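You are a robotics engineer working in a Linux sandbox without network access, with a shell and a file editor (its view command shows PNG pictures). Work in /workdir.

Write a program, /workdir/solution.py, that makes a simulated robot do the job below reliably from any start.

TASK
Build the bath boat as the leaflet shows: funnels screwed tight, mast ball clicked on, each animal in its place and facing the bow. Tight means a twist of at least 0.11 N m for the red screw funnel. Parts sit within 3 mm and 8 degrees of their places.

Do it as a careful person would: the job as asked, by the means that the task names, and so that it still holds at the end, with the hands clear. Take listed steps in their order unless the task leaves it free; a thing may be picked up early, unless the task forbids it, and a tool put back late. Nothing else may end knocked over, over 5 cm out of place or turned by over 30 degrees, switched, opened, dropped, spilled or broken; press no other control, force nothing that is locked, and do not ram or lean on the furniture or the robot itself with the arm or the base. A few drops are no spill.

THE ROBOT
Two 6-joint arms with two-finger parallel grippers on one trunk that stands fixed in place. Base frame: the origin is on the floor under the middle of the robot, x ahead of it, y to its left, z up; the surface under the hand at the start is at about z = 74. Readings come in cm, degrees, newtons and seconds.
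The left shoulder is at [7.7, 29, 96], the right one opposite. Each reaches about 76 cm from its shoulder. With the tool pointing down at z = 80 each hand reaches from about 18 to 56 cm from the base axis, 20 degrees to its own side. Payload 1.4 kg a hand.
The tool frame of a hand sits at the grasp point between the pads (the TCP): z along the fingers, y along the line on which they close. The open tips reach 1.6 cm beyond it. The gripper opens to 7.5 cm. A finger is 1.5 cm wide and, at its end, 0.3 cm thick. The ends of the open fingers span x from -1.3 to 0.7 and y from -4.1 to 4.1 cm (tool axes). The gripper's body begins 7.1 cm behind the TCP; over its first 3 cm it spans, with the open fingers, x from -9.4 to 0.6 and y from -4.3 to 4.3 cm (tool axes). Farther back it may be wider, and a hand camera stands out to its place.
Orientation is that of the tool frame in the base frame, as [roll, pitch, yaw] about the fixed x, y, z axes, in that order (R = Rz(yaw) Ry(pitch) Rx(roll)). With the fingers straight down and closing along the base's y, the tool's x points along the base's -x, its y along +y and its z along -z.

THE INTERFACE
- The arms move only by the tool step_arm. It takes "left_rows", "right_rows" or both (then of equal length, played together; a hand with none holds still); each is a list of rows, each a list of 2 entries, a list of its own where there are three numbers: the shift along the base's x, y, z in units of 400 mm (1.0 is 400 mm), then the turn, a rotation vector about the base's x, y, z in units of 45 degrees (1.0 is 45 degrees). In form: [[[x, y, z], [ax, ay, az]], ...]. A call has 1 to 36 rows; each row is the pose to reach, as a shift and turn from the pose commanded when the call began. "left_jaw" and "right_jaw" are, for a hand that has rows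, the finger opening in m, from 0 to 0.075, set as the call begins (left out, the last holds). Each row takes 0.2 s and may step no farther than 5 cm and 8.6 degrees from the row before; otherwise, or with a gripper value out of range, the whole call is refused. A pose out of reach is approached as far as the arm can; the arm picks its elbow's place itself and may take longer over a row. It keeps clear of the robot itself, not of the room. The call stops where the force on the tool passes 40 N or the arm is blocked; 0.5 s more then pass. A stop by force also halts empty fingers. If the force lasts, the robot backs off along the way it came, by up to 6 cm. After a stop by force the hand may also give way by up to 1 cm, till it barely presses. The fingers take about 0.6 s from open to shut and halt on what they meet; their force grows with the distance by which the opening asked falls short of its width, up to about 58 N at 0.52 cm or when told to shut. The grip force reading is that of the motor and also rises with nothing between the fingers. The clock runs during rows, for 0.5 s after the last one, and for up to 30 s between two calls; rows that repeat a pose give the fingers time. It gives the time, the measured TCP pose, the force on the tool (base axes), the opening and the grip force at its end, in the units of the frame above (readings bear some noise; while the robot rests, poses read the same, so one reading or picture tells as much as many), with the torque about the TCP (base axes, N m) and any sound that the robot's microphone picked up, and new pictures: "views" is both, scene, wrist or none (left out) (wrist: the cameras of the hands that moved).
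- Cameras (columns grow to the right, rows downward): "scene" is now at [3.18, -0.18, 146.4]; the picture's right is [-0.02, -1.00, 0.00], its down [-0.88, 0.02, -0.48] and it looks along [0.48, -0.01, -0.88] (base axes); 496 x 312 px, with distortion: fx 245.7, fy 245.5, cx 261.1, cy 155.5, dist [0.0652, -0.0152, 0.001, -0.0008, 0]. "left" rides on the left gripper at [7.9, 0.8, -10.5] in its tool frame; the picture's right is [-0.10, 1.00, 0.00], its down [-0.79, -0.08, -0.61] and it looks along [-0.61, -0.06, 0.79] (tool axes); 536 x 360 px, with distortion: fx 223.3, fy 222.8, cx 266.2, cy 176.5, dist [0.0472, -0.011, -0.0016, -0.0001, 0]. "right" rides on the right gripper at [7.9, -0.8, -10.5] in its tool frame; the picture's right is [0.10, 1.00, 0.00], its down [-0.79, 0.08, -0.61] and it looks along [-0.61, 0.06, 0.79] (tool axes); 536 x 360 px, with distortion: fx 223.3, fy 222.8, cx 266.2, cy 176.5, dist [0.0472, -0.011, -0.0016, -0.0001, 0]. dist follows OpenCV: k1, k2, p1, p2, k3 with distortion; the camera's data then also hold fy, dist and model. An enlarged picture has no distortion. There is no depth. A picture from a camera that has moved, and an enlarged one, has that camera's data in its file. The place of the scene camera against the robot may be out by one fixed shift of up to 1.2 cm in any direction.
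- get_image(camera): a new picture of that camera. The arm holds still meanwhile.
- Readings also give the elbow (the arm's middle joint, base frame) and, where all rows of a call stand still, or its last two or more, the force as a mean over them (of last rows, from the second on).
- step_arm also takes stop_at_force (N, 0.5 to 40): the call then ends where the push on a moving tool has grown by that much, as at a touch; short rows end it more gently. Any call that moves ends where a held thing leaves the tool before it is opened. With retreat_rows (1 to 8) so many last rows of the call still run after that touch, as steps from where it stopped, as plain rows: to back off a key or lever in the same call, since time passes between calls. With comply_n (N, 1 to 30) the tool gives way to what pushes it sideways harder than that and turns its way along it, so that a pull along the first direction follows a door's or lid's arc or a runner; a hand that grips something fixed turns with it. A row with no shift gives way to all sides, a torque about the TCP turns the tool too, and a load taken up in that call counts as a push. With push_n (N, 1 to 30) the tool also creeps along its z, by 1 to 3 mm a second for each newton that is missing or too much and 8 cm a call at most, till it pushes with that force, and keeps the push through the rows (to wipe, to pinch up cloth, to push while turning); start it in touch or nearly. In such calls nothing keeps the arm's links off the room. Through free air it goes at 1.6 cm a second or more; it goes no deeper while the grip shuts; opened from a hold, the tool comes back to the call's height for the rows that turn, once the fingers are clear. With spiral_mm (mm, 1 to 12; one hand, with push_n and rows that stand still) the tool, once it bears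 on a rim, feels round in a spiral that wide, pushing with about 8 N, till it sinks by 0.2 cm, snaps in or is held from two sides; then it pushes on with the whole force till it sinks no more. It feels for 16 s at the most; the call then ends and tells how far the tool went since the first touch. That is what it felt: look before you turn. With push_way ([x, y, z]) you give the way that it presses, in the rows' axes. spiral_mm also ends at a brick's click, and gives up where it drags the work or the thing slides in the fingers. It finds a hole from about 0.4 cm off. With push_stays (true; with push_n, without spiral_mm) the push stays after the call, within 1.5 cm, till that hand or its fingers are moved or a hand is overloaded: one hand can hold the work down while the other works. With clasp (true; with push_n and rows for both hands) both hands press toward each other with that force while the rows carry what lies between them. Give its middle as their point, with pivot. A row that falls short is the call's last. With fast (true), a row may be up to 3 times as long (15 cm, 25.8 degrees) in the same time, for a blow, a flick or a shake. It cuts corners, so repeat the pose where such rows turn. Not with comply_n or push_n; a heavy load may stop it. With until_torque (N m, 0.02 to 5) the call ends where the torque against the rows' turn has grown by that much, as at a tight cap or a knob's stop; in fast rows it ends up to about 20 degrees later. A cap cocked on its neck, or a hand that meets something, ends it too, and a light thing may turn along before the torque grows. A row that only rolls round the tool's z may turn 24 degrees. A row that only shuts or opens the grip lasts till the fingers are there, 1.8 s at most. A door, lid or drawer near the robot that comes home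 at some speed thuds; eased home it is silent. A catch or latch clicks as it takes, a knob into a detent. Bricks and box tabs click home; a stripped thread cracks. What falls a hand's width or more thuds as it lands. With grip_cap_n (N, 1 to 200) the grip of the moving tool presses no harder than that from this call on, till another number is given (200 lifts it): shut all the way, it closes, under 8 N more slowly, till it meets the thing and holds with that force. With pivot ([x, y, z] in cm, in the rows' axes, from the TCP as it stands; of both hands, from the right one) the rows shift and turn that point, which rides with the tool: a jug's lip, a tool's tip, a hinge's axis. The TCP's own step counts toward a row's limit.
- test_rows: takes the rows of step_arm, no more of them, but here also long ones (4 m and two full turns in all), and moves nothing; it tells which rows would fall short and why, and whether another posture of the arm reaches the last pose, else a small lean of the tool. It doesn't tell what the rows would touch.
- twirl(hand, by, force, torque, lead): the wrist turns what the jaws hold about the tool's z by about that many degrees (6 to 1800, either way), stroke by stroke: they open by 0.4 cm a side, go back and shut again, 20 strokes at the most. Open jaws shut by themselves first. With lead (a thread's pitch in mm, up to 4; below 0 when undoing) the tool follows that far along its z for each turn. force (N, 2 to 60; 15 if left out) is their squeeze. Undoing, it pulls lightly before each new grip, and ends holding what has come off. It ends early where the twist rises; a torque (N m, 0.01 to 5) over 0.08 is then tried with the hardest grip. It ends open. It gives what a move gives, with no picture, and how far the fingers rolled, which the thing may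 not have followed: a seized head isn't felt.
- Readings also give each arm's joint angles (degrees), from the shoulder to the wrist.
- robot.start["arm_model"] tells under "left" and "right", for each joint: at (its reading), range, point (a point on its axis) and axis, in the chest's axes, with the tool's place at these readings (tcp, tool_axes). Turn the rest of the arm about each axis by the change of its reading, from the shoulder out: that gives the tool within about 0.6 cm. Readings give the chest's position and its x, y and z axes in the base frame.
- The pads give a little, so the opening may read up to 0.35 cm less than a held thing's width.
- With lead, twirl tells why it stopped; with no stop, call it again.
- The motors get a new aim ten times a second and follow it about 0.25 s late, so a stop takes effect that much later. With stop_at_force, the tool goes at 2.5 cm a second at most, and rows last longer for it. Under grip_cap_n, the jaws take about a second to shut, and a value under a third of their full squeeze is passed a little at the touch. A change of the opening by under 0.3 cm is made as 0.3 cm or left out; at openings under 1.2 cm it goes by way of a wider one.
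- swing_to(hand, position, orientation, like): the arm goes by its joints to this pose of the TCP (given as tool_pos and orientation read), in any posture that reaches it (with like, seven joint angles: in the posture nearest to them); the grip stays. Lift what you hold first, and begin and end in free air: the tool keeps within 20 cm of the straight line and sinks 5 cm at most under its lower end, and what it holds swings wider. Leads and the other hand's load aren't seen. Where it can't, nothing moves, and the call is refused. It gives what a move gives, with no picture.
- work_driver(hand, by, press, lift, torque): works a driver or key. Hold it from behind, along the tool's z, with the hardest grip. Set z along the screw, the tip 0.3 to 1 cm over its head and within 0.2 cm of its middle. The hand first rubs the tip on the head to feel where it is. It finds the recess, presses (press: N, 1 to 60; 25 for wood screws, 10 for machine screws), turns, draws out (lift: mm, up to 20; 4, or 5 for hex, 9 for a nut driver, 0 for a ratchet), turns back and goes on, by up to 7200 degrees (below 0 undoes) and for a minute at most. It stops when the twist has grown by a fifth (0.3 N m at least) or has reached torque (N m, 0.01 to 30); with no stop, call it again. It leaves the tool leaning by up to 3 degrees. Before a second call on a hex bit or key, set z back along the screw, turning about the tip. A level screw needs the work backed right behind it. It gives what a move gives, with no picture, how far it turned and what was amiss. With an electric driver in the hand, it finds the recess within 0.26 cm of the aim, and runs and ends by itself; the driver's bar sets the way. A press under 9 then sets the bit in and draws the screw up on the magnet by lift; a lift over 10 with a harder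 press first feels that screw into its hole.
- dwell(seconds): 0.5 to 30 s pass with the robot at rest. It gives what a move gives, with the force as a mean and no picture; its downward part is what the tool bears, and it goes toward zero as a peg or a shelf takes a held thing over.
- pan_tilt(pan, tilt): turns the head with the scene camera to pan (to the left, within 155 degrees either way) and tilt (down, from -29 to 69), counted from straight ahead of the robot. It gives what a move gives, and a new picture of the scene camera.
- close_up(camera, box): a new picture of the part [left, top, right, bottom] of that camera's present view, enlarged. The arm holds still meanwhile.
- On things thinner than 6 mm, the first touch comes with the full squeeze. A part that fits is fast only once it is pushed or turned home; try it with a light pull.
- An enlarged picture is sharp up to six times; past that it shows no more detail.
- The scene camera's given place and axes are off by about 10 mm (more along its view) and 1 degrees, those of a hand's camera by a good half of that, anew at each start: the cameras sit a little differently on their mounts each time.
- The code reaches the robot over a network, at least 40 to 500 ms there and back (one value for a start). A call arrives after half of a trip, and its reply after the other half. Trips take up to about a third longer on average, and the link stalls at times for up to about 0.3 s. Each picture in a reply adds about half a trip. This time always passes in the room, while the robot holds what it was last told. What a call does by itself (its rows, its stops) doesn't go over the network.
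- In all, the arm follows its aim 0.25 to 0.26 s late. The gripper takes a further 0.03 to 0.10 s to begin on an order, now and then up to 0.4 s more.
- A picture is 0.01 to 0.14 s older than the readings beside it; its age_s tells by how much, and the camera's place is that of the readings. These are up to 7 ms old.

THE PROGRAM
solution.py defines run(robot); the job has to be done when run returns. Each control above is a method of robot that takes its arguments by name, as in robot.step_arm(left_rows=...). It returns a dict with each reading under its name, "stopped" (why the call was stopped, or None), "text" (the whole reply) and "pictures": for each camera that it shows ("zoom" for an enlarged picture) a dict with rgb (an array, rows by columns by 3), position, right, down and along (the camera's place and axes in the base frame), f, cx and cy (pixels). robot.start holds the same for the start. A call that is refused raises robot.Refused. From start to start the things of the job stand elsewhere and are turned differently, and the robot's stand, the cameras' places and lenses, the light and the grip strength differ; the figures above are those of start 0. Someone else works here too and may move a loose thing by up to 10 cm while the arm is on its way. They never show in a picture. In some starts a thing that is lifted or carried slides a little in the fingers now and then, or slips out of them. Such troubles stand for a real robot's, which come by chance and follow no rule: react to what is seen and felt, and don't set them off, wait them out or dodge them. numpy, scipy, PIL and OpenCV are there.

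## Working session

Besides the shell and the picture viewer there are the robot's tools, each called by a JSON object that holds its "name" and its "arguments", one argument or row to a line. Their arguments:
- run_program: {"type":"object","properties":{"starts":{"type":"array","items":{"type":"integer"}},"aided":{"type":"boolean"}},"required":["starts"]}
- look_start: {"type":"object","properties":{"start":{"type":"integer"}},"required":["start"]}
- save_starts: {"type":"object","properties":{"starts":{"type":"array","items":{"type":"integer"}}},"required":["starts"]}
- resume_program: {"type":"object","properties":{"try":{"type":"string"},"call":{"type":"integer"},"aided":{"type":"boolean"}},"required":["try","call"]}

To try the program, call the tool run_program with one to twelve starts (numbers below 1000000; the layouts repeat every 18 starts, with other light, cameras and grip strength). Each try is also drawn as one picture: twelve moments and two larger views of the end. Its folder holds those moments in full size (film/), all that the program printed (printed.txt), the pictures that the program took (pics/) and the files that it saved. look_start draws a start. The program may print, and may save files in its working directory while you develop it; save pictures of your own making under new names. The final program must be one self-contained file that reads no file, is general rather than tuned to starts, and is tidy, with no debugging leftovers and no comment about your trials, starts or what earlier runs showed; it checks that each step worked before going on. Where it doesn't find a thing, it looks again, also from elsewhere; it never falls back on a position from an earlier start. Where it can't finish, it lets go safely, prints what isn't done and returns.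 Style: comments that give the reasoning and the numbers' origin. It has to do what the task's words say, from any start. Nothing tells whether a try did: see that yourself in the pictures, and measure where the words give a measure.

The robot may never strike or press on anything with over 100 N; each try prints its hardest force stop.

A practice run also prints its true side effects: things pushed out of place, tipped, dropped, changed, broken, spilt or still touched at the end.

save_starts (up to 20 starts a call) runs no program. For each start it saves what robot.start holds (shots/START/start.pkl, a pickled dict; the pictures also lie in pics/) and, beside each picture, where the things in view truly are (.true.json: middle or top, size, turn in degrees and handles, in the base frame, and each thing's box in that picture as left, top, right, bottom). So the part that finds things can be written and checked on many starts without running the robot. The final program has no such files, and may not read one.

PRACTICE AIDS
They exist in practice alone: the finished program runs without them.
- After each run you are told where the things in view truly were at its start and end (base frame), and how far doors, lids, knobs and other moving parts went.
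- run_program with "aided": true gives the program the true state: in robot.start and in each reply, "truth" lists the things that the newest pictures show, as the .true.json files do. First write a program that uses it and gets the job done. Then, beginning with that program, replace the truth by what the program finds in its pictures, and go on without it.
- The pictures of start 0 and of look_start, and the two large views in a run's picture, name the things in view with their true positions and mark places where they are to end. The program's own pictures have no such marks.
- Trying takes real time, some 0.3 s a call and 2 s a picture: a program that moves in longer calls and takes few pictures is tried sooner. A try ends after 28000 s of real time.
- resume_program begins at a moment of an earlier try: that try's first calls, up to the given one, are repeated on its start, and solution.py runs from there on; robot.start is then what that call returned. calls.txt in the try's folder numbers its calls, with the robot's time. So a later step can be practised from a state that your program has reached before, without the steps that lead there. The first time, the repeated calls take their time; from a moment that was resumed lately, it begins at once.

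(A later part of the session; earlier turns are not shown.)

```bash
cd /workdir; cat src/60_planner.py src/50_room.py
```

```text
# --------------------------------------------------------------------------
# Choosing the arm and the grip
# --------------------------------------------------------------------------

SPARE = 0.7     # room (cm) beside each finger on the way to a part
RELEASE = 0.45  # and when it is let go
SWEEP = 180     # degrees of one screwing stroke


class Seat:
    """Where a part goes: a pose on its support (None: the table), and the height over that
    pose at which it first meets what it goes into or over, with its point (in its own axes) that does. It is let go when it has fall (cm) still to go."""

    def __init__(self, support, local, entry=0.0, point=(0, 0, 0), fall=0.0):
        self.support, self.local, self.entry, self.fall = support, local, entry, fall
        self.point = np.array(point, float)

    @property
    def T(self):
        return self.local if self.support is None else self.support.T @ self.local


def drop_bad_grips(kind):
    """Keeps the grips in which the open hand doesn't touch the part itself, nor the table if
    the part always stands. A hand that is only a little too low is raised."""
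    lowest = (hand_middles(kind.grips, kind.widths)[..., 2] - HAND[:, 3]).min(1)
    for poses in (kind.approaches, kind.grips):
        poses[:, 2, 3] += np.where(lowest > -0.2, np.clip(0.08 - lowest, 0, None), 0)
    middles = hand_middles(kind.approaches, kind.widths + 2 * RELEASE)
    good = (clearance(middles, HAND[:, 3], part_columns(Part('', kind))) > 0) & ((lowest > -0.2) | bool(kind.rests))
    for name in ('approaches', 'grips', 'widths', 'costs'):
        setattr(kind, name, getattr(kind, name)[good])


def posture_costs(arm, poses, openings, columns, rise, least=0.2):
    """What speaks against each hand pose (inf: it can't be taken). The hand must also get
    to rise (cm) above it, and keep the least distance from everything."""
    q, above = arm.postures(poses), poses.copy()
    above[..., 2, 3] += rise
    above = arm.postures(above)
    margin, slant = np.minimum(arm.linkage.margin(q), arm.linkage.margin(above)), slant_of(poses)
    costs, good = np.full(margin.shape, np.inf), (margin > 5 * least) & (slant < 68 - 10 * least)
    if good.any():
        middles, radii = arm_spheres(arm, q[good], np.broadcast_to(openings, good.shape)[good])
        room, height = clearance(middles, radii, columns, 1.5), over_table(middles, radii)
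        sight = np.linspace(arm.camera.local[:3, 3], (0, 0, 0), 10)[1:-2] @ poses[good, :3, :3].transpose(0, 2, 1)
        view = clearance((sight + poses[good, None, :3, 3]).astype(np.float32), np.zeros(7, np.float32), columns, 0.8)
        # A slanting hand is imprecise, as are a nearly straight elbow and a wrist bent far to the side.
        costs[good] = (np.where((room < least) | (height < least - 0.4), np.inf, 2.5 * (1.5 - room) ** 2)
                       + 20 * np.maximum(0, 0.07 - height) + np.maximum(0, 1 - margin[good] / 8) + 3 * (0.8 - view)
                       + (slant[good] / 42) ** 2 + np.maximum(0, 35 - np.degrees(above[good, 2])) / 8
                       + q[good, 4] ** 2 + 0.1 * q[good, 5] ** 2)
    return costs


class Planner(Bench):
    def __init__(self, robot):
        super().__init__(robot)
        for kind in self.kinds.values():
            drop_bad_grips(kind)

    def free_arms(self):
        return [arm for arm in self.arms if arm.held is None]

    def holder(self, part):
        return next((arm for arm in self.arms if arm.held is part), None)

    def obstacles(self, arm, part):
        """The other arm counts only while it holds something else; otherwise it can make way."""
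        return self.columns(arm, [part], self.other(arm).held not in (None, part))

    def pick_costs(self, arm, part, T):
        """A table of costs: the turns that leave the part as it is, by its grips."""
        kind = part.kind
        return kind.costs + posture_costs(arm, T @ kind.turns[:, None] @ kind.approaches,
                                          np.minimum(kind.widths + 2 * SPARE, 7.5), self.obstacles(arm, part), 0)

    def place_costs(self, arm, part, seat, anew=False):
        """The same for letting go. A part that is held has just the one grip, unless it is taken anew."""
        kind = part.kind
        grips, widths, least = kind.grips, kind.widths, 0.2
        if part is arm.held and not anew:   # the grip is never quite as planned
            grips, widths, least = inverse(part.local)[None], arm.opening + 0.2, 0.0
        costs = posture_costs(arm, raised(seat.T, seat.fall) @ kind.turns[:, None] @ grips, np.minimum(widths + 2 * RELEASE, 7.5),
                              self.obstacles(arm, part), seat.entry + 1 - seat.fall, least)
        if seat.support is None:
            return costs
        if part.name == 'funnel':   # from there the hand has to turn clockwise
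            costs = np.mean([np.roll(costs, k, 0) for k in range(SWEEP // ROUND + 1)], 0)
        # A slanting hand sees the seat edge on, and its wrist gives way when it has to press.
        harmless, scale = (10, 4) if part.name == 'ball' else (20, 8)
        return costs + (np.maximum(slant_of(grips) - harmless, 0) / scale) ** 2

    def best_grip(self, part, seat, arms):
        """Cost, arm, and the numbers of the turn and of the grip that suit both ends."""
        options = []
        for arm in arms:
            costs = self.pick_costs(arm, part, part.T) + (self.place_costs(arm, part, seat).min(0) if seat else 0)
            options.append((costs.min(), arm, *np.unravel_index(costs.argmin(), costs.shape)))
        return min(options, key=lambda option: option[0])

    def free_places(self, part, xs, ys, yaws, without=(), rest=np.eye(4)):
        """Poses on the table where the part could be put, and its distances from the others."""
        poses = np.array([upright(x, y, TABLE, yaw) for x in xs for y in ys for yaw in yaws]) @ rest
        points = part.kind.points[apply(rest, part.kind.points)[:, 2] < 6]
        points = (points @ poses[:, :3, :3].transpose(0, 2, 1) + poses[:, None, :3, 3]).astype(np.float32)
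        columns = self.columns(self.arms[0], [part, *without], False)
        room = clearance(points, np.zeros(points.shape[1], np.float32), columns, 5)
        overhang = np.maximum(self.front - points[:, :, 0].min(1), 0)
        good = (room > 1) & (overhang <= part.kind.radius / 6)
        return poses[good], room[good]

    def stopover(self, part, seat):
        """Where to put a part down and take it anew if no one grip suits both ends, and the cost."""
        kind, holder = part.kind, self.holder(part)
        arms = self.free_arms() + ([holder] if holder else [])
        first = {holder: 0} if holder else {arm: self.pick_costs(arm, part, part.T).min(0) for arm in arms}

        def search(poses, room, last):
            best = (np.inf, None)
            for tried, k in enumerate(np.argsort(self.random.uniform(0, 2, len(poses)) - room)[:600]):
                stop = Seat(None, poses[k])
                cost = min((costs + self.place_costs(arm, part, stop)).min() for arm, costs in first.items())
                cost += 0.1 * (5 - room[k]) ** 2
                if cost < best[0]:
                    cost += min((costs + self.pick_costs(arm, part, stop.T)).min() for arm, costs in last.items())
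                    best = min(best, (cost, stop), key=lambda option: option[0])
                if tried > 60 and best[0] < 4 + tried / 30:
                    break
            return best

        xs, ys = np.arange(self.front, 57, 2.5), np.arange(-42, 43, 3.0)
        best = search(*self.free_places(part, xs, ys, [0] if kind.symmetry == ROUND else range(0, kind.symmetry, 15)),
                      {arm: self.place_costs(arm, part, seat, anew=True).min(0) for arm in arms})
        if best[1] is None and kind.rests and (slant_of(inverse(part.local)) > 56 if holder else not standing(part.T)):
            # It can't be stood up as it lies, so it is first laid down in a handier way.
            places = [self.free_places(part, xs[::2], ys[::2], range(0, 360, 30), rest=rest) for rest in kind.rests]
            best = search(*map(np.concatenate, zip(*places)),
                          {arm: np.where(slant_of(kind.grips) < 52, 3, np.inf) for arm in arms})
        return best

    def viewpoint(self, arm, target, elevations, groups, columns, taken=np.zeros(3)):
        """A posture in which the hand's camera looks down at the target by that many degrees and
        sees most of each group of points. taken: another camera's line of sight, to be crossed."""
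        bearing, elevation, distance, aside, ahead = self.random.uniform(
            (0, elevations[0], 20, -40, 0), (360, elevations[1], 38, 40, 30), (3000, 5)).T
        sights = (turns(2, np.radians(bearing)) @ turns(1, np.radians(elevation)))[:, :, 0]
        poses = np.array([hand_pose(*row) for row in zip(target - distance[:, None] * sights, bearing + aside,
                                                         90 - elevation - ahead)]) @ pose(-arm.camera.local[:3, 3])
        cameras, q = poses @ arm.camera.local, arm.postures(poses)
        # Only the top third of the picture is free of the hand's own fingers.
        u, v = (arm.eye.lens.pixels(np.einsum('nij,ni->nj', cameras[:, :3, :3], sights)) / arm.eye.lens.size).T
        usable = np.flatnonzero((np.abs(u - 0.5) < 0.33) & (np.abs(v - 0.22) < 0.1) & (arm.linkage.margin(q) > 5)
                                & (q[:, 2] < math.radians(125)))
        if len(usable):
            middles, radii = arm_spheres(arm, q[usable], arm.opening)
            usable = usable[(clearance(middles, radii, columns, 4) > 3.5) & (over_table(middles, radii) > 6)][:70]
        things = [thing for thing in self.scenery() if arm.hand not in thing.lineage() and thing is not arm.forearm]
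        points = np.vstack(groups)
        weights = [1 / (4 + np.sum((group - target) ** 2, 1)) for group in groups]
        weights = np.concatenate([weight / weight.sum() for weight in weights])
        costs = {k: distance[k] / 25 + (sights[k] @ taken) ** 2 + 0.1 * q[k, 4] ** 2
                 - 3 * weights @ visible(arm.eye.lens, cameras[k], points, things) for k in usable}
        for k in sorted(costs, key=costs.get)[:8]:
            if route(arm, q[k], self.columns(arm, other_arm=self.other(arm).held is not None))[0] > 1.5:
                return costs[k], q[k]
        return np.inf, None

    def building_site(self):
        """Where the deck lay, or close by: broadside on, with the stern to the left, and near
        enough for the hands to come down straight on the mast's top and on the far socket."""
        x, y = self.first_seen[0][:2, 3]
        poses, room = self.free_places(self.hull, x + np.arange(-6, 12), y + np.arange(-12, 13, 1.5),
                                       (-102, -96, -90, -84, -78), [self.deck])
        if not len(poses):
            raise Trouble('there is no room to build the boat')
        costs = (0.3 * np.abs(poses[:, 0, 3] - 34) + 0.12 * np.abs(poses[:, 1, 3] + 3) + 2 * np.abs(poses[:, 0, 0])
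                 + 0.35 * np.maximum(3.5 - room, 0) ** 2)
        return Seat(None, poses[costs.argmin()])

    def seat(self, part):
        hull, deck = self.hull, self.deck
        placed = {other.name: other for other in self.parts if other.done}
        second = part.name in placed
        animal, _, piece = part.name.partition(' ')
        if piece == 'body':
            return Seat(deck, upright(*SOCKETS[animal], DECK_TOP - SOCKET_DEPTH), SOCKET_DEPTH)
        if piece == 'head':
            body = placed[animal + ' body']
            return Seat(body, pose((0, 0, body.kind.height - PEG)), PEG)
        if part.name == 'mast':
            return Seat(deck, pose((MAST_X, 0, DECK_TOP - SOCKET_DEPTH)), SOCKET_DEPTH)
        if part.name in ('buoy', 'pennant', 'ball'):
            z = {'buoy': 1.6 + 1.2 * second, 'pennant': 8.5, 'ball': 11.65}[part.name]
            return Seat(placed['mast'], pose((0, 0, z)), 12.7 - z)
        if part.name == 'ballast':
            return Seat(hull, pose((1.5, 0, 0.45)), 0.8, fall=0.25)
        if part.name == 'wheel':
            return Seat(hull, pose((-16.8, 0, 1.06)), 1.72, (0, 0, 2.11), 0.8)
        x, z = {'deck': (0, 4.5), 'cabin': (-7.5, 4.5 + DECK_TOP), 'roof': (-7.5, 8.5 + DECK_TOP),
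                'funnel': (POSTS[not second], 9.5 + DECK_TOP)}[part.name]
        return Seat(hull, pose((x, 0, z)), 12.3 - z, (-7.5 if part is deck else 0, 0, 0))
# --------------------------------------------------------------------------
# Keeping clear. The arm is a set of spheres. Everything else is a set of columns that rise
# from the table, so a pose that is clear can also be left straight upward.
# A column is a row of x, y, cos and sin of its yaw, top, half length, half width, corner radius.
# --------------------------------------------------------------------------

# The robot's own crossbar, its neck and the feet of its arms.
ROBOT_COLUMNS = np.array([(4, 0, 1, 0, 92, 9.5, 38, 0), (0, 0, 1, 0, 160, 7, 7, 7), (6, 30, 1, 0, 103, 5.5, 5.5, 5.5),
                          (6, -30, 1, 0, 103, 5.5, 5.5, 5.5)], np.float32)


def hand_spheres():
    """Rows of x, y, z, radius and finger (1, -1, or 0 for the rest), with the fingers shut.
    The body's and the camera's spheres are half a centimetre oversize."""
    rows = []
    for z, count in ((1.42, 2), (0.9, 3), (0.3, 3), (-0.5, 3), (-1.4, 4), (-2.5, 4), (-3.9, 4), (-5.6, 4)):
        back, front, inner, outer = [np.interp(z, FINGER[:, 0], column) for column in FINGER.T[1:]]
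        thick = max((outer - inner) / 2, 0.16)
        for x, r in zip(np.linspace(front - thick, back + 0.2, count), np.linspace(thick, 0.2, count)):
            rows += [(x, side * (inner + r), z, r, side) for side in (1, -1)]
    rows += [(x, y, -8.7, 2.0, 0) for x in (-7.9, -5.5, -3.2, -0.9) for y in (-3.2, -1.1, 1.1, 3.2)]
    rows += [(-4.4, 0, z, r, 0) for z, r in ((-13, 3.9), (-18, 4.5), (-24, 5))]
    rows += [(x, 0, z, 1.5, 0) for x, z in ((1, -12.7), (3.3, -12.2), (5.6, -11.7))]
    rows += [(8.3, y, -12, 1.8, 0) for y in (0.9, -0.9)] + [(7.6, 0, -10.6, 1, 0)]
    return np.array(rows, np.float32)


HAND = hand_spheres()


def part_columns(part):
    T = part.T
    if lean_of(T) > 15:
        points = part.points()
        middle = (points.min(0) + points.max(0)) / 2
        r = np.linalg.norm(points[:, :2] - middle[:2], axis=1).max()
        return np.array([(middle[0], middle[1], 1, 0, points[:, 2].max(), r, r, r)], np.float32)
    blocks = part.kind.blocks
    tops = apply(T, blocks[:, [0, 1, 3]])
    return np.column_stack([tops[:, :2], np.tile(unit(T[:2, 0]), (len(blocks), 1)), tops[:, 2],
                            blocks[:, 4:]]).astype(np.float32)


def hand_middles(T, opening):
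    """The middles of the hand's spheres at many poses: poses x spheres x 3."""
    local = HAND[:, :3] + np.zeros((len(T), 1, 3))
    local[..., 1] += np.reshape(opening, (-1, 1)) * HAND[:, 4] / 2
    return local @ T[:, :3, :3].transpose(0, 2, 1) + T[:, None, :3, 3]


def arm_spheres(arm, q, opening, load=None):
    """Middles and radii of the hand, the forearm and a held part, at many postures."""
    true = q + arm.errors[:6]
    T, joints = arm.footing() @ arm.linkage.forward(true), apply(arm.footing(), arm.linkage.joints(true))
    forearm = joints[:, 2:3] + np.array([0.25, 0.5, 0.75])[:, None] * (joints[:, 1:2] - joints[:, 2:3])
    middles, radii = [hand_middles(T, opening), forearm], [HAND[:, 3], [5, 5, 5]]
    if load is not None:
        middles.append(apply(load.local, load.kind.points) @ T[:, :3, :3].transpose(0, 2, 1) + T[:, None, :3, 3])
        radii.append(np.full(len(load.kind.points), 0.1))
    return np.concatenate(middles, 1).astype(np.float32), np.concatenate(radii).astype(np.float32)


def arm_columns(arm, postures):
    """The other arm as an obstacle, in all of these postures."""
    middles, radii = arm_spheres(arm, np.array(postures), arm.opening)
    radii[0] = 3   # stands for the fingers
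    large = radii > 1.4
    middles, r = middles[:, large].reshape(-1, 3), np.tile(radii[large] + 1, len(postures))
    return np.column_stack([middles[:, :2], r * 0 + 1, r * 0, middles[:, 2] + r, r, r, r]).astype(np.float32)


def clearance(middles, radii, columns, horizon=3.0):
    """For each posture the least distance (cm) to a column, up to the horizon."""
    least = np.full(len(middles), horizon, np.float32)
    low, high = (middles - radii[:, None]).min(0), (middles + radii[:, None]).max(0)
    for x, y, c, s, top, long, wide, corner in columns:
        extent = math.hypot(long, wide) + horizon
        near = np.flatnonzero((low[:, 0] < x + extent) & (high[:, 0] > x - extent) & (low[:, 1] < y + extent)
                              & (high[:, 1] > y - extent) & (low[:, 2] < top + horizon))
        if len(near):
            dx, dy, dz = (middles[:, near] - np.float32([x, y, top])).transpose(2, 0, 1)
            u, v = np.abs(c * dx + s * dy) - (long - corner), np.abs(c * dy - s * dx) - (wide - corner)
            side = np.hypot(np.maximum(u, 0), np.maximum(v, 0)) + np.minimum(np.maximum(u, v), 0) - corner
            d = np.hypot(np.maximum(side, 0), np.maximum(dz, 0)) + np.minimum(np.maximum(side, dz), 0)
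            least = np.minimum(least, (d - radii[near]).min(1))
    return least


def over_table(middles, radii):
    return (middles[..., 2] - radii).min(1) - TABLE


def lifted(arm, q, rise):
    """The posture that much higher; at the edge of the reach it draws in as it rises."""
    linkage = arm.linkage
    poses = np.tile(raised(linkage.forward(q), rise), (100, 1, 1))
    poses[:, :3, 3] -= np.outer(np.arange(100) * 0.15, turns(2, q[0])[:, 0])
    options = linkage.backward(poses)
    bent = options[:, 2] > min(q[2] - 1e-3, math.radians(18))
    return np.clip(options[bent.argmax() if bent.any() else -1], np.minimum(linkage.LOW, q), np.maximum(linkage.HIGH, q))


def route(arm, goal, columns, wanted=2.5):
    """A way to the goal: up, across by the joints, and down. The lowest way that keeps the
    wanted distance (cm) is taken. Gives the distance that it keeps, and its corners."""

    def room(a, b, n):
        middles, radii = arm_spheres(arm, np.linspace(a, b, n), arm.opening, arm.held)
        return np.minimum(clearance(middles, radii, columns, wanted + 1), over_table(middles, radii))

    def climbs(q):
        """Postures above an end; on the way up nothing may come nearer than it is there."""
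        found, least = [(0, q)], min(room(q, q, 1)[0], wanted / 2) - 0.35
        for rise in (2, 4, 7, 10, 13, 16, 20, 24):
            top = lifted(arm, q, rise)
            if room(found[-1][1], top, 4).min() < least:
                break
            found.append((rise, top))
        return found

    ups, downs = climbs(arm.target), climbs(goal)
    best = (-np.inf, None)
    for i, k in sorted(np.ndindex(len(ups), len(downs)), key=lambda pair: ups[pair[0]][0] + downs[pair[1]][0]):
        spare = room(ups[i][1], downs[k][1], 36).min()
        if spare > best[0] + 0.1:
            best = spare, [top for _, top in ups[1:i + 1] + downs[k::-1]]
        if spare >= wanted:
            break
    return best
```

```bash
cd /workdir; cat src/45_arm.py src/55_bench.py src/30_linkage.py
```

```text
# --------------------------------------------------------------------------
# One arm: where its hand truly is, and how to move it against its friction
# --------------------------------------------------------------------------

class Trouble(Exception):
    """A move didn't go as planned; the step it belongs to looks again and starts over."""


class Stopped(Trouble):
    """The robot ended a call early."""


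class Arm:
    # A sliding joint trails its command by this much (measured in slow back-and-forth moves).
    BAND = np.radians([0.3, 0.58, 0.4, 0.48, 0.53, 0.45])
    # Ways to back up with shoulder, elbow and wrist so that each turns far enough to slide.
    BACKINGS = np.radians(list(itertools.product(np.arange(-3, -0.9, 0.1), np.arange(-3, -0.5, 0.15),
                                                 np.arange(0.8, 5, 0.15))))
    # The joints' stiffness in N m per rad, from how far they give under a push.
    STIFFNESS = np.array([80.0, 80, 80, 10, 10, 10])
    USUAL_GRAVITY = np.array([0, 8, 5.5, 0.2, 0, 0])
    # What calibration finds: six joint offsets, the sag of shoulder and elbow per N m, and the
    # shift (cm) and tilt of the arm's foot. Their usual values, and how far they may be off.
    USUAL_ERRORS = np.radians([0] * 6 + [0.05, 0.05] + [0] * 5)
    ERROR_SPREAD = np.concatenate([np.radians([0.5, 0.5, 0.5, 3, 3, 3, 0.03, 0.04]), (1.2, 0.5, 0.4), (0.01, 0.01)])

    def __init__(self, robot, side):
        start = robot.start
        self.robot, self.side, self.sign = robot, side, 1 if side == 'left' else -1
        self.linkage = Linkage(start['arm_model'][side], np.array(start['chest position']))
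        self.errors = self.USUAL_ERRORS.copy()
        self.drift = np.zeros(6)      # what the last look added to the hand's pose, good nearby
        self.drift_at = np.zeros(3)
        self.bias = np.zeros(6)       # added to commands: shift in base axes, turn in tool axes
        self.free_bias = np.zeros(6)  # the same without a load
        self.hand = Frame(np.eye(4), shape=hand_shape())
        self.fingers = [Frame(np.eye(4), self.hand, shape=finger_shape(s)) for s in (1, -1)]
        self.forearm = Frame(np.eye(4), shape=Shape().prism(circle(4.5, n=8), -3, 28, 'any'))
        self.held = self.load_doubt = self.load_support = self.load_width = self.taken_at = None
        self.take_readings(start)
        self.aim, self.target = self.linkage.forward(self.q), self.q.copy()
        self.nominal_mount = inverse(self.aim) @ camera_pose(start['pictures'][side])
        self.camera = Frame(self.nominal_mount, self.hand)

    # ---- the hand's true pose ----

    def error_terms(self, q):
        """How the offsets and the sag tell on the six joints."""
        load = self.linkage.gravity(q) - self.USUAL_GRAVITY
        return np.column_stack([np.eye(6), np.diag(load)[:, 1:3]])

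    def footing(self):
        base = self.linkage.base
        return pose(base + self.errors[8:11], rotation((*self.errors[11:], 0))) @ pose(-base)

    def modelled(self, q):
        return self.footing() @ self.linkage.forward(q + self.error_terms(q) @ self.errors[:8])

    def jacobian(self, q, point=None):
        """The linkage's, for the true arm and a true point."""
        return self.linkage.jacobian(q + self.errors[:6], point if point is None else point - self.errors[8:11])

    def error_jacobian(self, q, point):
        """How each calibrated error moves a point that rides with the hand."""
        tilts = np.vstack([np.cross(np.eye(3)[:2], point - self.linkage.base).T, np.eye(3)[:, :2]])
        return np.column_stack([self.jacobian(q, point) @ self.error_terms(q), np.eye(6)[:, :3], tilts])

    def posture(self, T):
        """Joint readings at which the hand truly is at T."""
        near = length(T[:3, 3] - self.drift_at) < 14
        q = self.linkage.backward(inverse(self.footing()) @ (nudged(T, -self.drift) if near else T))
        return q - self.error_terms(q) @ self.errors[:8]

    def postures(self, poses):
        """The same for many poses, without the small terms."""
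        return self.linkage.backward(inverse(self.footing()) @ poses) - self.errors[:6]

    def take_readings(self, reply):
        roll, pitch, yaw = reply[self.side + '_orientation']
        self.q = self.linkage.backward(
            pose(reply[self.side + '_tool_pos'], about('z', yaw) @ about('y', pitch) @ about('x', roll)))
        self.opening = reply[self.side + '_grip_width']
        self.twist = reply[self.side + '_wrist_torque'][2]
        self.force = np.array(reply[self.side + '_force'])
        self.update_frames()

    def update_frames(self):
        T = self.modelled(self.q)
        if length(T[:3, 3] - self.drift_at) > 14:
            self.drift = np.zeros(6)
        self.hand.local = nudged(T, self.drift)
        for finger, side in zip(self.fingers, (1, -1)):
            finger.local = pose((0, side * self.opening / 2, 0))
        _, elbow, wrist, _ = self.linkage.joints(self.q)
        self.forearm.local = pose(elbow, turns(2, self.q[0]) @ turns(1, self.q[1] + self.q[2]))

    def keep_drift(self):
        """Remember where a fit has put the hand."""
        drift = difference(self.hand.local, self.modelled(self.q))
        if length(drift - self.drift) > 1e-6:
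            self.drift, self.drift_at = drift, self.hand.local[:3, 3].copy()

    # ---- motion ----

    def send(self, commands, **options):
        """Play joint commands, one a row."""
        poses = [self.aim]
        for T in self.linkage.forward(np.clip(commands, Linkage.LOW - 0.05, Linkage.HIGH + 0.05)):
            T = pose(T[:3, 3] + self.bias[:3], T[:3, :3] @ rotation(self.bias[3:]))
            last, d = poses[-1], difference(T, poses[-1])
            n = int(max(length(d[:3]) / 4.8, math.degrees(length(d[3:])) / 8.3)) + 1   # a row's limits
            poses += [between(last, T, (k + 1) / n) for k in range(n)]
        poses = poses[1:]
        while poses:
            moves = [difference(T, self.aim) for T in poses[:36]]
            moves = list(itertools.takewhile(lambda d: length(d[3:]) < 2.8, moves))
            rows = [[list(d[:3] / 40), list(np.degrees(d[3:]) / 45)] for d in moves]
            reply = self.robot.step_arm(**{self.side + '_rows': rows}, **options)
            self.aim, poses = poses[len(rows) - 1], poses[len(rows):]
            self.take_readings(reply)
            if reply['stopped'] or any('out of reach' in key for key in reply):
                self.resume_from_readings()
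                raise Stopped(f"the {self.side} arm stopped short ({reply['stopped'] or 'out of reach'})")
        return reply

    def resume_from_readings(self):
        """After a stop the robot's own aim is about where the arm stands."""
        self.aim = self.linkage.forward(self.q)
        self.settle()

    def bearing(self, force):
        """What the joints' commands need on top for the TCP to bear straight down with that
        force (N). Simply aiming below the work would also push it sideways."""
        return -force / 100 * self.jacobian(self.q)[2] / self.STIFFNESS

    def follow(self, postures, force=0.0, **options):
        """Go through postures, each joint led by its friction band while it has to move."""
        postures = np.array(postures)
        steps = np.diff(np.vstack([self.target, postures]), axis=0)
        moving = np.abs(steps).sum(0) > math.radians(0.2)
        reply = self.send(postures + np.sign(steps) * moving * self.BAND + self.bearing(force), **options)
        self.target = postures[-1]
        return reply

    def travel(self, corners, pace=3.0, **options):
        """Go by the joints through these postures, easing in and out, at pace cm a row at most."""
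        corners = np.array([self.target] + list(corners))
        places = self.linkage.forward(corners)[:, :3, 3]
        spans = np.maximum(np.linalg.norm(np.diff(places, axis=0), axis=1) / pace,
                           np.degrees(np.abs(np.diff(corners, axis=0))).max(1) / (2 * pace)) + 1e-6
        marks = np.concatenate([[0], np.cumsum(spans)])
        t = np.arange(1, int(marks[-1]) + 5)
        speed = np.minimum(1, np.minimum(t, t[::-1]) / 4)
        at = np.cumsum(speed) / speed.sum() * marks[-1]
        self.follow(np.column_stack([np.interp(at, marks, column) for column in corners.T]), **options)

    def slide(self, T, pace=0.6, **options):
        """A straight line to the true pose T, at pace cm a row."""
        A, B = self.linkage.forward(self.target), self.linkage.forward(self.posture(T))
        d = difference(B, A)
        n = int(max(length(d[:3]), math.degrees(length(d[3:])) / 4) / pace) + 2
        self.follow([self.linkage.backward(between(A, B, (k + 1) / n)) for k in range(n)], **options)

    def stroke(self, T, rise=1.2, free=True, tip=None):
        """Arrive exactly. From rest the joints break loose by half a degree at a time, but a
        short brisk stroke in which every joint slides ends within about 0.4 mm each time. So
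        the hand backs up by rise and comes down again, while azimuth and wrist move against
        each other so that the tip keeps to its line. In free air the miss is learnt."""
        q = self.posture(T)
        J = turns(2, -q[0]) @ self.jacobian(q, tip)[:3]   # outward, sideways and upward
        out, _, up = J[:, 1:4] @ self.BACKINGS.T
        back = np.radians([0.45, 0, 0, 0, 0, 1])
        back[1:4] = self.BACKINGS[np.argmin((out / 0.05) ** 2 + ((up - rise) / 0.15) ** 2
                                            + (self.BACKINGS.sum(1) / 0.03) ** 2)]
        back[4] = np.clip(-(J[1] @ back) / J[1, 4], -0.03, 0.03)
        lead = np.sign(back) * self.BAND
        top = q + back
        self.send([(self.target + top) / 2 + lead, top + lead, top + lead]
                  + [q + back * share - lead for share in (0.8, 0.6, 0.4, 0.2, 0)])
        self.target = q
        miss = difference(self.linkage.forward(q), self.linkage.forward(self.q))
        trace('stroke', self, miss, np.degrees(self.q - q).round(1), np.degrees(back).round(1))
        if free:
            gain = np.where(np.abs(miss) > [0.15] * 3 + [0.01] * 3, 0.9, 0.5)
            miss = np.clip(miss * gain, -1.5, 1.5)
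            self.bias += np.concatenate([miss[:3], miss[3:] @ self.hand.T[:3, :3]])
        return length(miss[:3])

    def bear(self, forces):
        """Bears down where the hand stands, with one force a row."""
        return self.send([self.target + self.bearing(force) for force in forces])

    def settle(self):
        """Take the place where the arm stands as its target, so that it no longer presses."""
        self.target = self.q.copy()

    def set_jaws(self, opening, rows=4, **options):
        """Open or shut (cm) without moving; the joints' commands go to the middle of their bands."""
        options[self.side + '_jaw'] = float(np.clip(opening, 0, 7.5)) / 100
        return self.send([self.target] * rows, **options)
# --------------------------------------------------------------------------
# The workplace: arms, cameras and parts, and how they are measured against each other
# --------------------------------------------------------------------------

PLAY = np.radians([0.12, 0.08, 0.08, 0.12, 0.15, 0.15])   # of each joint, left over after calibration


class Bench:
    def __init__(self, robot):
        self.robot = robot
        self.arms = [Arm(robot, 'left'), Arm(robot, 'right')]
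        for arm in self.arms:
            arm.eye = Eye(robot, arm.side, arm.camera, robot.start['pictures'][arm.side])
        self.kinds = all_kinds()
        self.parts = [Part(name, self.kinds[name]) for name in list(self.kinds) + ['funnel', 'buoy']]
        self.hull, self.deck = self.parts[:2]
        self.walls = np.zeros((0, 8), np.float32)
        self.head = self.first_seen = None
        self.boat_moved = False
        self.observer = None   # the free arm, while its camera watches the other at work
        self.random = np.random.default_rng(0)   # for sampling poses; a second attempt gets new ones
        self.front = None   # the table reaches at least this near, since parts stood there

    def other(self, arm):
        return self.arms[arm is self.arms[0]]

    def arm_things(self):
        return [thing for arm in self.arms for thing in [arm.hand, arm.forearm] + arm.fingers]

    def scenery(self):
        return self.arm_things() + [part for part in self.parts if part.known]

    def columns(self, arm, without=(), other_arm=True):
        """Everything that is in this arm's way."""
        parts = [part for part in self.parts if part.known and part is not arm.held and part not in without]
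        return np.vstack([ROBOT_COLUMNS, self.walls] + [part_columns(part) for part in parts]
                         + ([arm_columns(self.other(arm), [self.other(arm).q])] if other_arm else []))

    def go(self, arm, q, wanted=2.5):
        if np.abs(q - arm.target).max() > 1e-3:
            room, corners = route(arm, q, self.columns(arm), wanted)
            if room < 0.4:
                raise Trouble(f'the {arm.side} arm has no clear way')
            self.observer = None
            arm.travel(corners, 2.2 if arm.held else 3.2)

    def park(self, arm):
        """Beside the table's near corner, where the arm hides nothing."""
        self.go(arm, arm.linkage.backward(hand_pose((22, 46 * arm.sign, 98), 45 * arm.sign, 15)))

    def hand_doubt(self, arm, scale=1.0):
        J = arm.jacobian(arm.q) * PLAY
        return scale ** 2 * (J @ J.T + spread(0.03, 0.05))

    def survey(self):
        """Look over the table with the head's camera for all parts whose places aren't known."""
        self.walls = survey(self.head, self.parts, self.arm_things()).walls(self.scenery())

    # ---- calibration ----

    def set_up(self):
        """The hands are centimetres from where they are read, and the cameras sit askew. All of
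        that is measured first, with the deck and the hull as landmarks."""
        for arm in self.arms:
            self.park(arm)
        data = self.robot.pan_tilt(pan=0, tilt=55)['pictures']['scene']
        self.head = Eye(self.robot, 'scene', Frame(camera_pose(data)), data)
        self.survey()
        if not (self.hull.known and self.deck.known):
            raise Trouble("the hull or the deck isn't to be seen")
        self.first_seen = [self.deck.local, self.hull.local]
        sightings = []
        for arm in self.arms:
            for number, q in enumerate(self.viewpoints(arm)):
                self.go(arm, q, 4)
                arm.stroke(arm.modelled(q))
                if number == 0:
                    self.find_mount(arm)
                sightings += self.sight_landmarks(arm, first=not any(s[0] is arm for s in sightings))
                self.adjust(sightings)
            self.park(arm)
        if min(sum(s[0] is arm for s in sightings) for arm in self.arms) < 3:
            raise Trouble("a hand's camera didn't recognise the deck")
        self.align_head()
        self.survey()
        self.front = min(part.points()[:, 0].min() for part in self.parts if part.known and not part.kind.grey)

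    def viewpoints(self, arm, count=7):
        """Postures, as unlike as may be, with the deck or the hull in the part of the picture
        that the fingers leave free."""
        random, columns = self.random, self.columns(arm)
        found = []
        for number in range(1500):
            landmark = self.deck if number % 3 else self.hull
            camera = hand_pose((0, 0, 0), arm.sign * random.uniform(-140, 50), random.uniform(-5, 45)) \
                @ pose(R=about('x', random.uniform(-15, 15))) @ arm.nominal_mount
            sight = camera[:3, :3] @ unit(np.array([0, -0.27, 1]))
            camera[:3, 3] = apply(landmark.T, landmark.kind.middle) - sight * random.uniform(22, 30)
            q = arm.linkage.backward(camera @ inverse(arm.nominal_mount))
            if arm.linkage.margin(q) > 6 and q[2] > 0.45 and sight[2] < -0.7:
                found.append((q, landmark is self.deck))
        q = np.array([entry[0] for entry in found])
        middles, radii = arm_spheres(arm, q, 7.5)
        clear = (clearance(middles, radii, columns, 6) > 5) & (over_table(middles, radii) > 9)
        of_deck = np.array([entry[1] for entry in found])[clear]
        q = q[clear]
        weights = np.array([2, 2, 1.5, 0.7, 0.7, 0.5])
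        chosen = [q[of_deck][np.argmin(np.abs(q[of_deck] - np.median(q[of_deck], 0)) @ weights)]]
        while len(chosen) < count:
            chosen.append(q[np.argmax(np.min([np.linalg.norm((q - c) * weights, axis=1) for c in chosen], 0))])
        return chosen[:1] + sorted(chosen[1:], key=lambda posture: posture[5])

    def find_mount(self, arm):
        """Where the camera sits on the hand, from the outlines of the hand's own fingers."""
        views = []
        for opening in (2.0, 7.5):
            arm.set_jaws(opening, 5)
            fingers = [Frame(finger.local, shape=finger.shape) for finger in arm.fingers]
            views.append((arm.eye.whole(), arm.eye.zoom([apply(arm.hand.T, (-1, y, 0)) for y in (-5, 5)]), fingers))
        body = Frame(np.eye(4), shape=arm.hand.shape)
        mount = Frame(arm.nominal_mount)
        for whole, close, _ in views:
            whole.frame = close.frame = mount
        best = None
        for start in (0, -0.6, 0.6):   # along the fingers the fit has false minima
            mount.local = shifted(arm.nominal_mount, (0, 0, start))
            Fit({mount: spread(0.6, 0.01)}, [(view[:1], view[2], [body]) for view in views], (1.3, 1, 0.7, 0.45, 0.3))
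            fit = Fit({mount: spread(0.3, 0.3)}, [(view[:2], view[2], [body]) for view in views], (0.2, 0.1, 0.05))
            support = np.mean([fit.support(finger)[0] for view in views for finger in view[2]])
            trace('mount', arm, fit, mount, support)
            if best is None or support > best[0]:
                best = support, mount.local
        arm.camera.local = best[1]

    def sight_landmarks(self, arm, first):
        """The deck's and the hull's poses in the hand's axes, with their doubts."""
        picture, scenery, landmarks = arm.eye.whole(), self.scenery(), [self.deck, self.hull]
        if first:
            truth = self.deck.local
            results = seek(picture, self.deck, scenery, 6, range(-12, 13, 3), 0.25)
            if not results:
                return []
            arm.hand.local = truth @ inverse(results[0][1]) @ arm.hand.local
            Fit({arm.hand: spread(1, 4)}, [([picture], landmarks[:1], scenery)], (2.6, 1.8, 1.1, 0.7))
        else:
            Fit({arm.hand: self.hand_doubt(arm, 4)}, [([picture], landmarks, scenery)], (1.6, 0.9))
        seen = []
        for landmark in landmarks:
            probe, others = Frame(landmark.T, shape=landmark.shape), [it for it in scenery if it is not landmark]
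            fit = Fit({probe: spread(1, 3)}, [([picture], [probe], others)], (0.9, 0.45, 0.2), 400)
            support, count = fit.support(probe)
            trace('landmark', arm, fit, landmark, support, count)
            if support > 0.55 and count > 120:
                seen.append((landmark, inverse(arm.hand.T) @ probe.T, fit.doubt(probe) * 2 + spread(0.01, 0.03)))
        return [(arm, arm.q, seen)] if seen else []

    def adjust(self, sightings):
        """Least squares for both arms' errors and the places of the two landmarks."""
        landmarks, flat, m = [self.deck, self.hull], [0, 1, 5], len(Arm.ERROR_SPREAD)
        prior = np.concatenate([Arm.ERROR_SPREAD] * 2 + [(1.2, 1.2, 0.015)] * 2)
        for _ in range(4):
            now = np.concatenate([arm.errors - Arm.USUAL_ERRORS for arm in self.arms]
                                 + [difference(a.local, b)[flat] for a, b in zip(landmarks, self.first_seen)])
            H, g, misses = np.diag(prior ** -2.0), -now / prior ** 2, []
            for arm, q, seen in sightings:
                hand, n = arm.modelled(q), 6 * len(seen)
                r, J, C = np.zeros(n), np.zeros((n, len(prior))), np.zeros((n, n))
                columns = m * self.arms.index(arm) + np.arange(m)
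                for k, (landmark, relative, doubt) in enumerate(seen):
                    rows, T = slice(6 * k, 6 * k + 6), hand @ relative
                    r[rows], C[rows, rows] = difference(landmark.T, T), doubt
                    J[rows, columns] = arm.error_jacobian(q, T[:3, 3])
                    J[rows, 2 * m + 3 * landmarks.index(landmark) + np.arange(3)] = -np.eye(6)[:, flat]
                play = J[:, columns[:6]] * PLAY
                W = np.linalg.inv(C + play @ play.T)
                misses.append(r @ W @ r / n)
                W /= 1 + misses[-1] / 4   # a bad sighting counts less
                H, g = H + J.T @ W @ J, g + J.T @ W @ r
            step = np.linalg.solve(H, g)
            for arm, change in zip(self.arms, step[:2 * m].reshape(2, m)):
                arm.errors = arm.errors + change
            for landmark, change in zip(landmarks, step[2 * m:].reshape(2, 3)):
                landmark.local = nudged(landmark.local, np.eye(6)[:, flat] @ change)
        for arm in self.arms:
            arm.update_frames()
        trace('adjust', self, misses)

    def align_head(self):
        """Fit the head's camera to the landmarks, and put the other parts where it then sees them."""
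        camera, landmarks = self.head.frame, [self.deck, self.hull]
        loose = [part for part in self.parts if part.known and part not in landmarks]
        pixels = [self.head.lens.project(part.T[:3, 3]) for part in loose]
        before = camera.local
        camera.local = self.deck.local @ inverse(self.first_seen[0]) @ camera.local
        picture = self.head.zoom(np.vstack([part.points() for part in landmarks]), 2)
        fit = Fit({camera: spread(1, 1)}, [([picture], landmarks, self.scenery())], (1.4, 0.7, 0.3, 0.2), 500)
        for part, pixel in zip(loose, pixels):
            part.local = pose(self.head.lens.on_plane(pixel, TABLE), part.local[:3, :3])
        trace('head', self, fit, before)
# --------------------------------------------------------------------------
# Arm kinematics
# --------------------------------------------------------------------------

def turns(axis, angles):
    """Rotation matrices about one coordinate axis for an array of angles (rad)."""
    c, s = np.cos(angles), np.sin(angles)
    R = np.zeros(np.shape(angles) + (3, 3))
    i, j = (axis + 1) % 3, (axis + 2) % 3
    R[..., axis, axis], R[..., i, i], R[..., j, j], R[..., i, j], R[..., j, i] = 1, c, c, -s, s
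    return R


class Linkage:
    """Closed-form kinematics, for whole arrays of poses. The joints (rad) are: azimuth, three
    pitches (0 is straight on), the wrist's sideways bend and its roll."""

    # The model's ranges with a margin for the joints' sag; the elbow stays off its stretch.
    LOW = np.radians([-135, -60, 10, -70, -80, -114])
    HIGH = np.radians([135, 112, 150, 98, 80, 114])

    def __init__(self, model, chest):
        base, shoulder, _, elbow, wrist, bend, roll = np.array(model['point']) + chest
        roll_axis = unit(np.array(model['axis'][6]))
        centre = roll + roll_axis * ((bend - roll) @ roll_axis)
        self.base = np.array([base[0], base[1], shoulder[2]])
        self.offset = length(shoulder - self.base)
        self.links = np.array([length(elbow - shoulder), length(wrist - elbow), length(centre - wrist)])
        self.tcp = np.array(model['tool_axes']) @ (np.array(model['tcp']) + chest - centre)

    def joints(self, q):
        """Places of the shoulder, the elbow, the wrist's pitch joint and the wrist's centre."""
        pitch = np.cumsum(q[..., 1:4], -1)
        zero = np.zeros(q.shape[:-1] + (1,))
        out = self.offset + np.concatenate([zero, np.cumsum(self.links * np.sin(pitch), -1)], -1)
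        up = np.concatenate([zero, np.cumsum(self.links * np.cos(pitch), -1)], -1)
        return self.base + np.stack([out * np.cos(q[..., :1]), out * np.sin(q[..., :1]), up], -1)

    def forward(self, q):
        R = turns(2, q[..., 0]) @ turns(1, q[..., 1:4].sum(-1)) @ turns(0, q[..., 4]) @ turns(2, q[..., 5])
        T = np.zeros(q.shape[:-1] + (4, 4))
        T[..., :3, :3], T[..., :3, 3], T[..., 3, 3] = R, self.joints(q)[..., 3, :] + R @ self.tcp, 1
        return T

    def backward(self, T):
        """Elbow-up joints; beyond the reach the elbow comes out straight, which is out of range."""
        centre = T[..., :3, 3] - T[..., :3, :3] @ self.tcp - self.base
        azimuth = np.arctan2(centre[..., 1], centre[..., 0])
        M = turns(2, -azimuth) @ T[..., :3, :3]
        pitch = np.arctan2(M[..., 0, 2], M[..., 2, 2]) % (2 * np.pi)
        upper, fore, short = self.links
        out = np.hypot(centre[..., 0], centre[..., 1]) - self.offset - short * np.sin(pitch)
        up = centre[..., 2] - short * np.cos(pitch)
        elbow = np.arccos(np.clip((out ** 2 + up ** 2 - upper ** 2 - fore ** 2) / (2 * upper * fore), -1, 1))
        shoulder = np.arctan2(out, up) - np.arctan2(fore * np.sin(elbow), upper + fore * np.cos(elbow))
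        return np.stack([azimuth, shoulder, elbow, pitch - shoulder - elbow,
                         -np.arcsin(np.clip(M[..., 1, 2], -1, 1)), np.arctan2(M[..., 1, 0], M[..., 1, 1])], -1)

    def margin(self, q):
        """Degrees to the nearest joint limit; below zero the posture can't be taken."""
        return np.degrees(np.minimum(q - self.LOW, self.HIGH - q).min(-1))

    def axes(self, q):
        """A point on each joint's axis, and its direction."""
        shoulder, elbow, wrist, centre = self.joints(q)
        plane = turns(2, q[0])
        across = plane[:, 1]
        pitched = plane @ turns(1, q[1:4].sum())
        return (np.array([self.base, shoulder, elbow, wrist, centre, centre]),
                np.array([(0, 0, 1), across, across, across, pitched[:, 0], (pitched @ turns(0, q[4]))[:, 2]]))

    def jacobian(self, q, point=None):
        """Shift of a point that rides with the hand (the TCP if none is given), and turn."""
        point = self.forward(q)[:3, 3] if point is None else point
        places, ways = self.axes(q)
        return np.vstack([np.cross(ways, point - places).T, ways.T])

    def gravity(self, q):
        """Torque of the arm's own weight on each joint (N m), from rough masses: it only
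        gives the form of the sag, whose size is measured."""
        places, ways = self.axes(q)
        masses = [(1.3, (places[1] + places[2]) / 2), (0.9, (places[2] + places[3]) / 2), (0.45, places[3]),
                  (0.4, places[4]), (0.9, places[5] + 5 * ways[5])]
        torque = np.zeros(6)
        for last, (mass, at) in enumerate(masses, 2):
            lever = at - places[:last]
            torque[:last] += 0.0981 * mass * (lever[:, 0] * ways[:last, 1] - lever[:, 1] * ways[:last, 0])
        return torque
```

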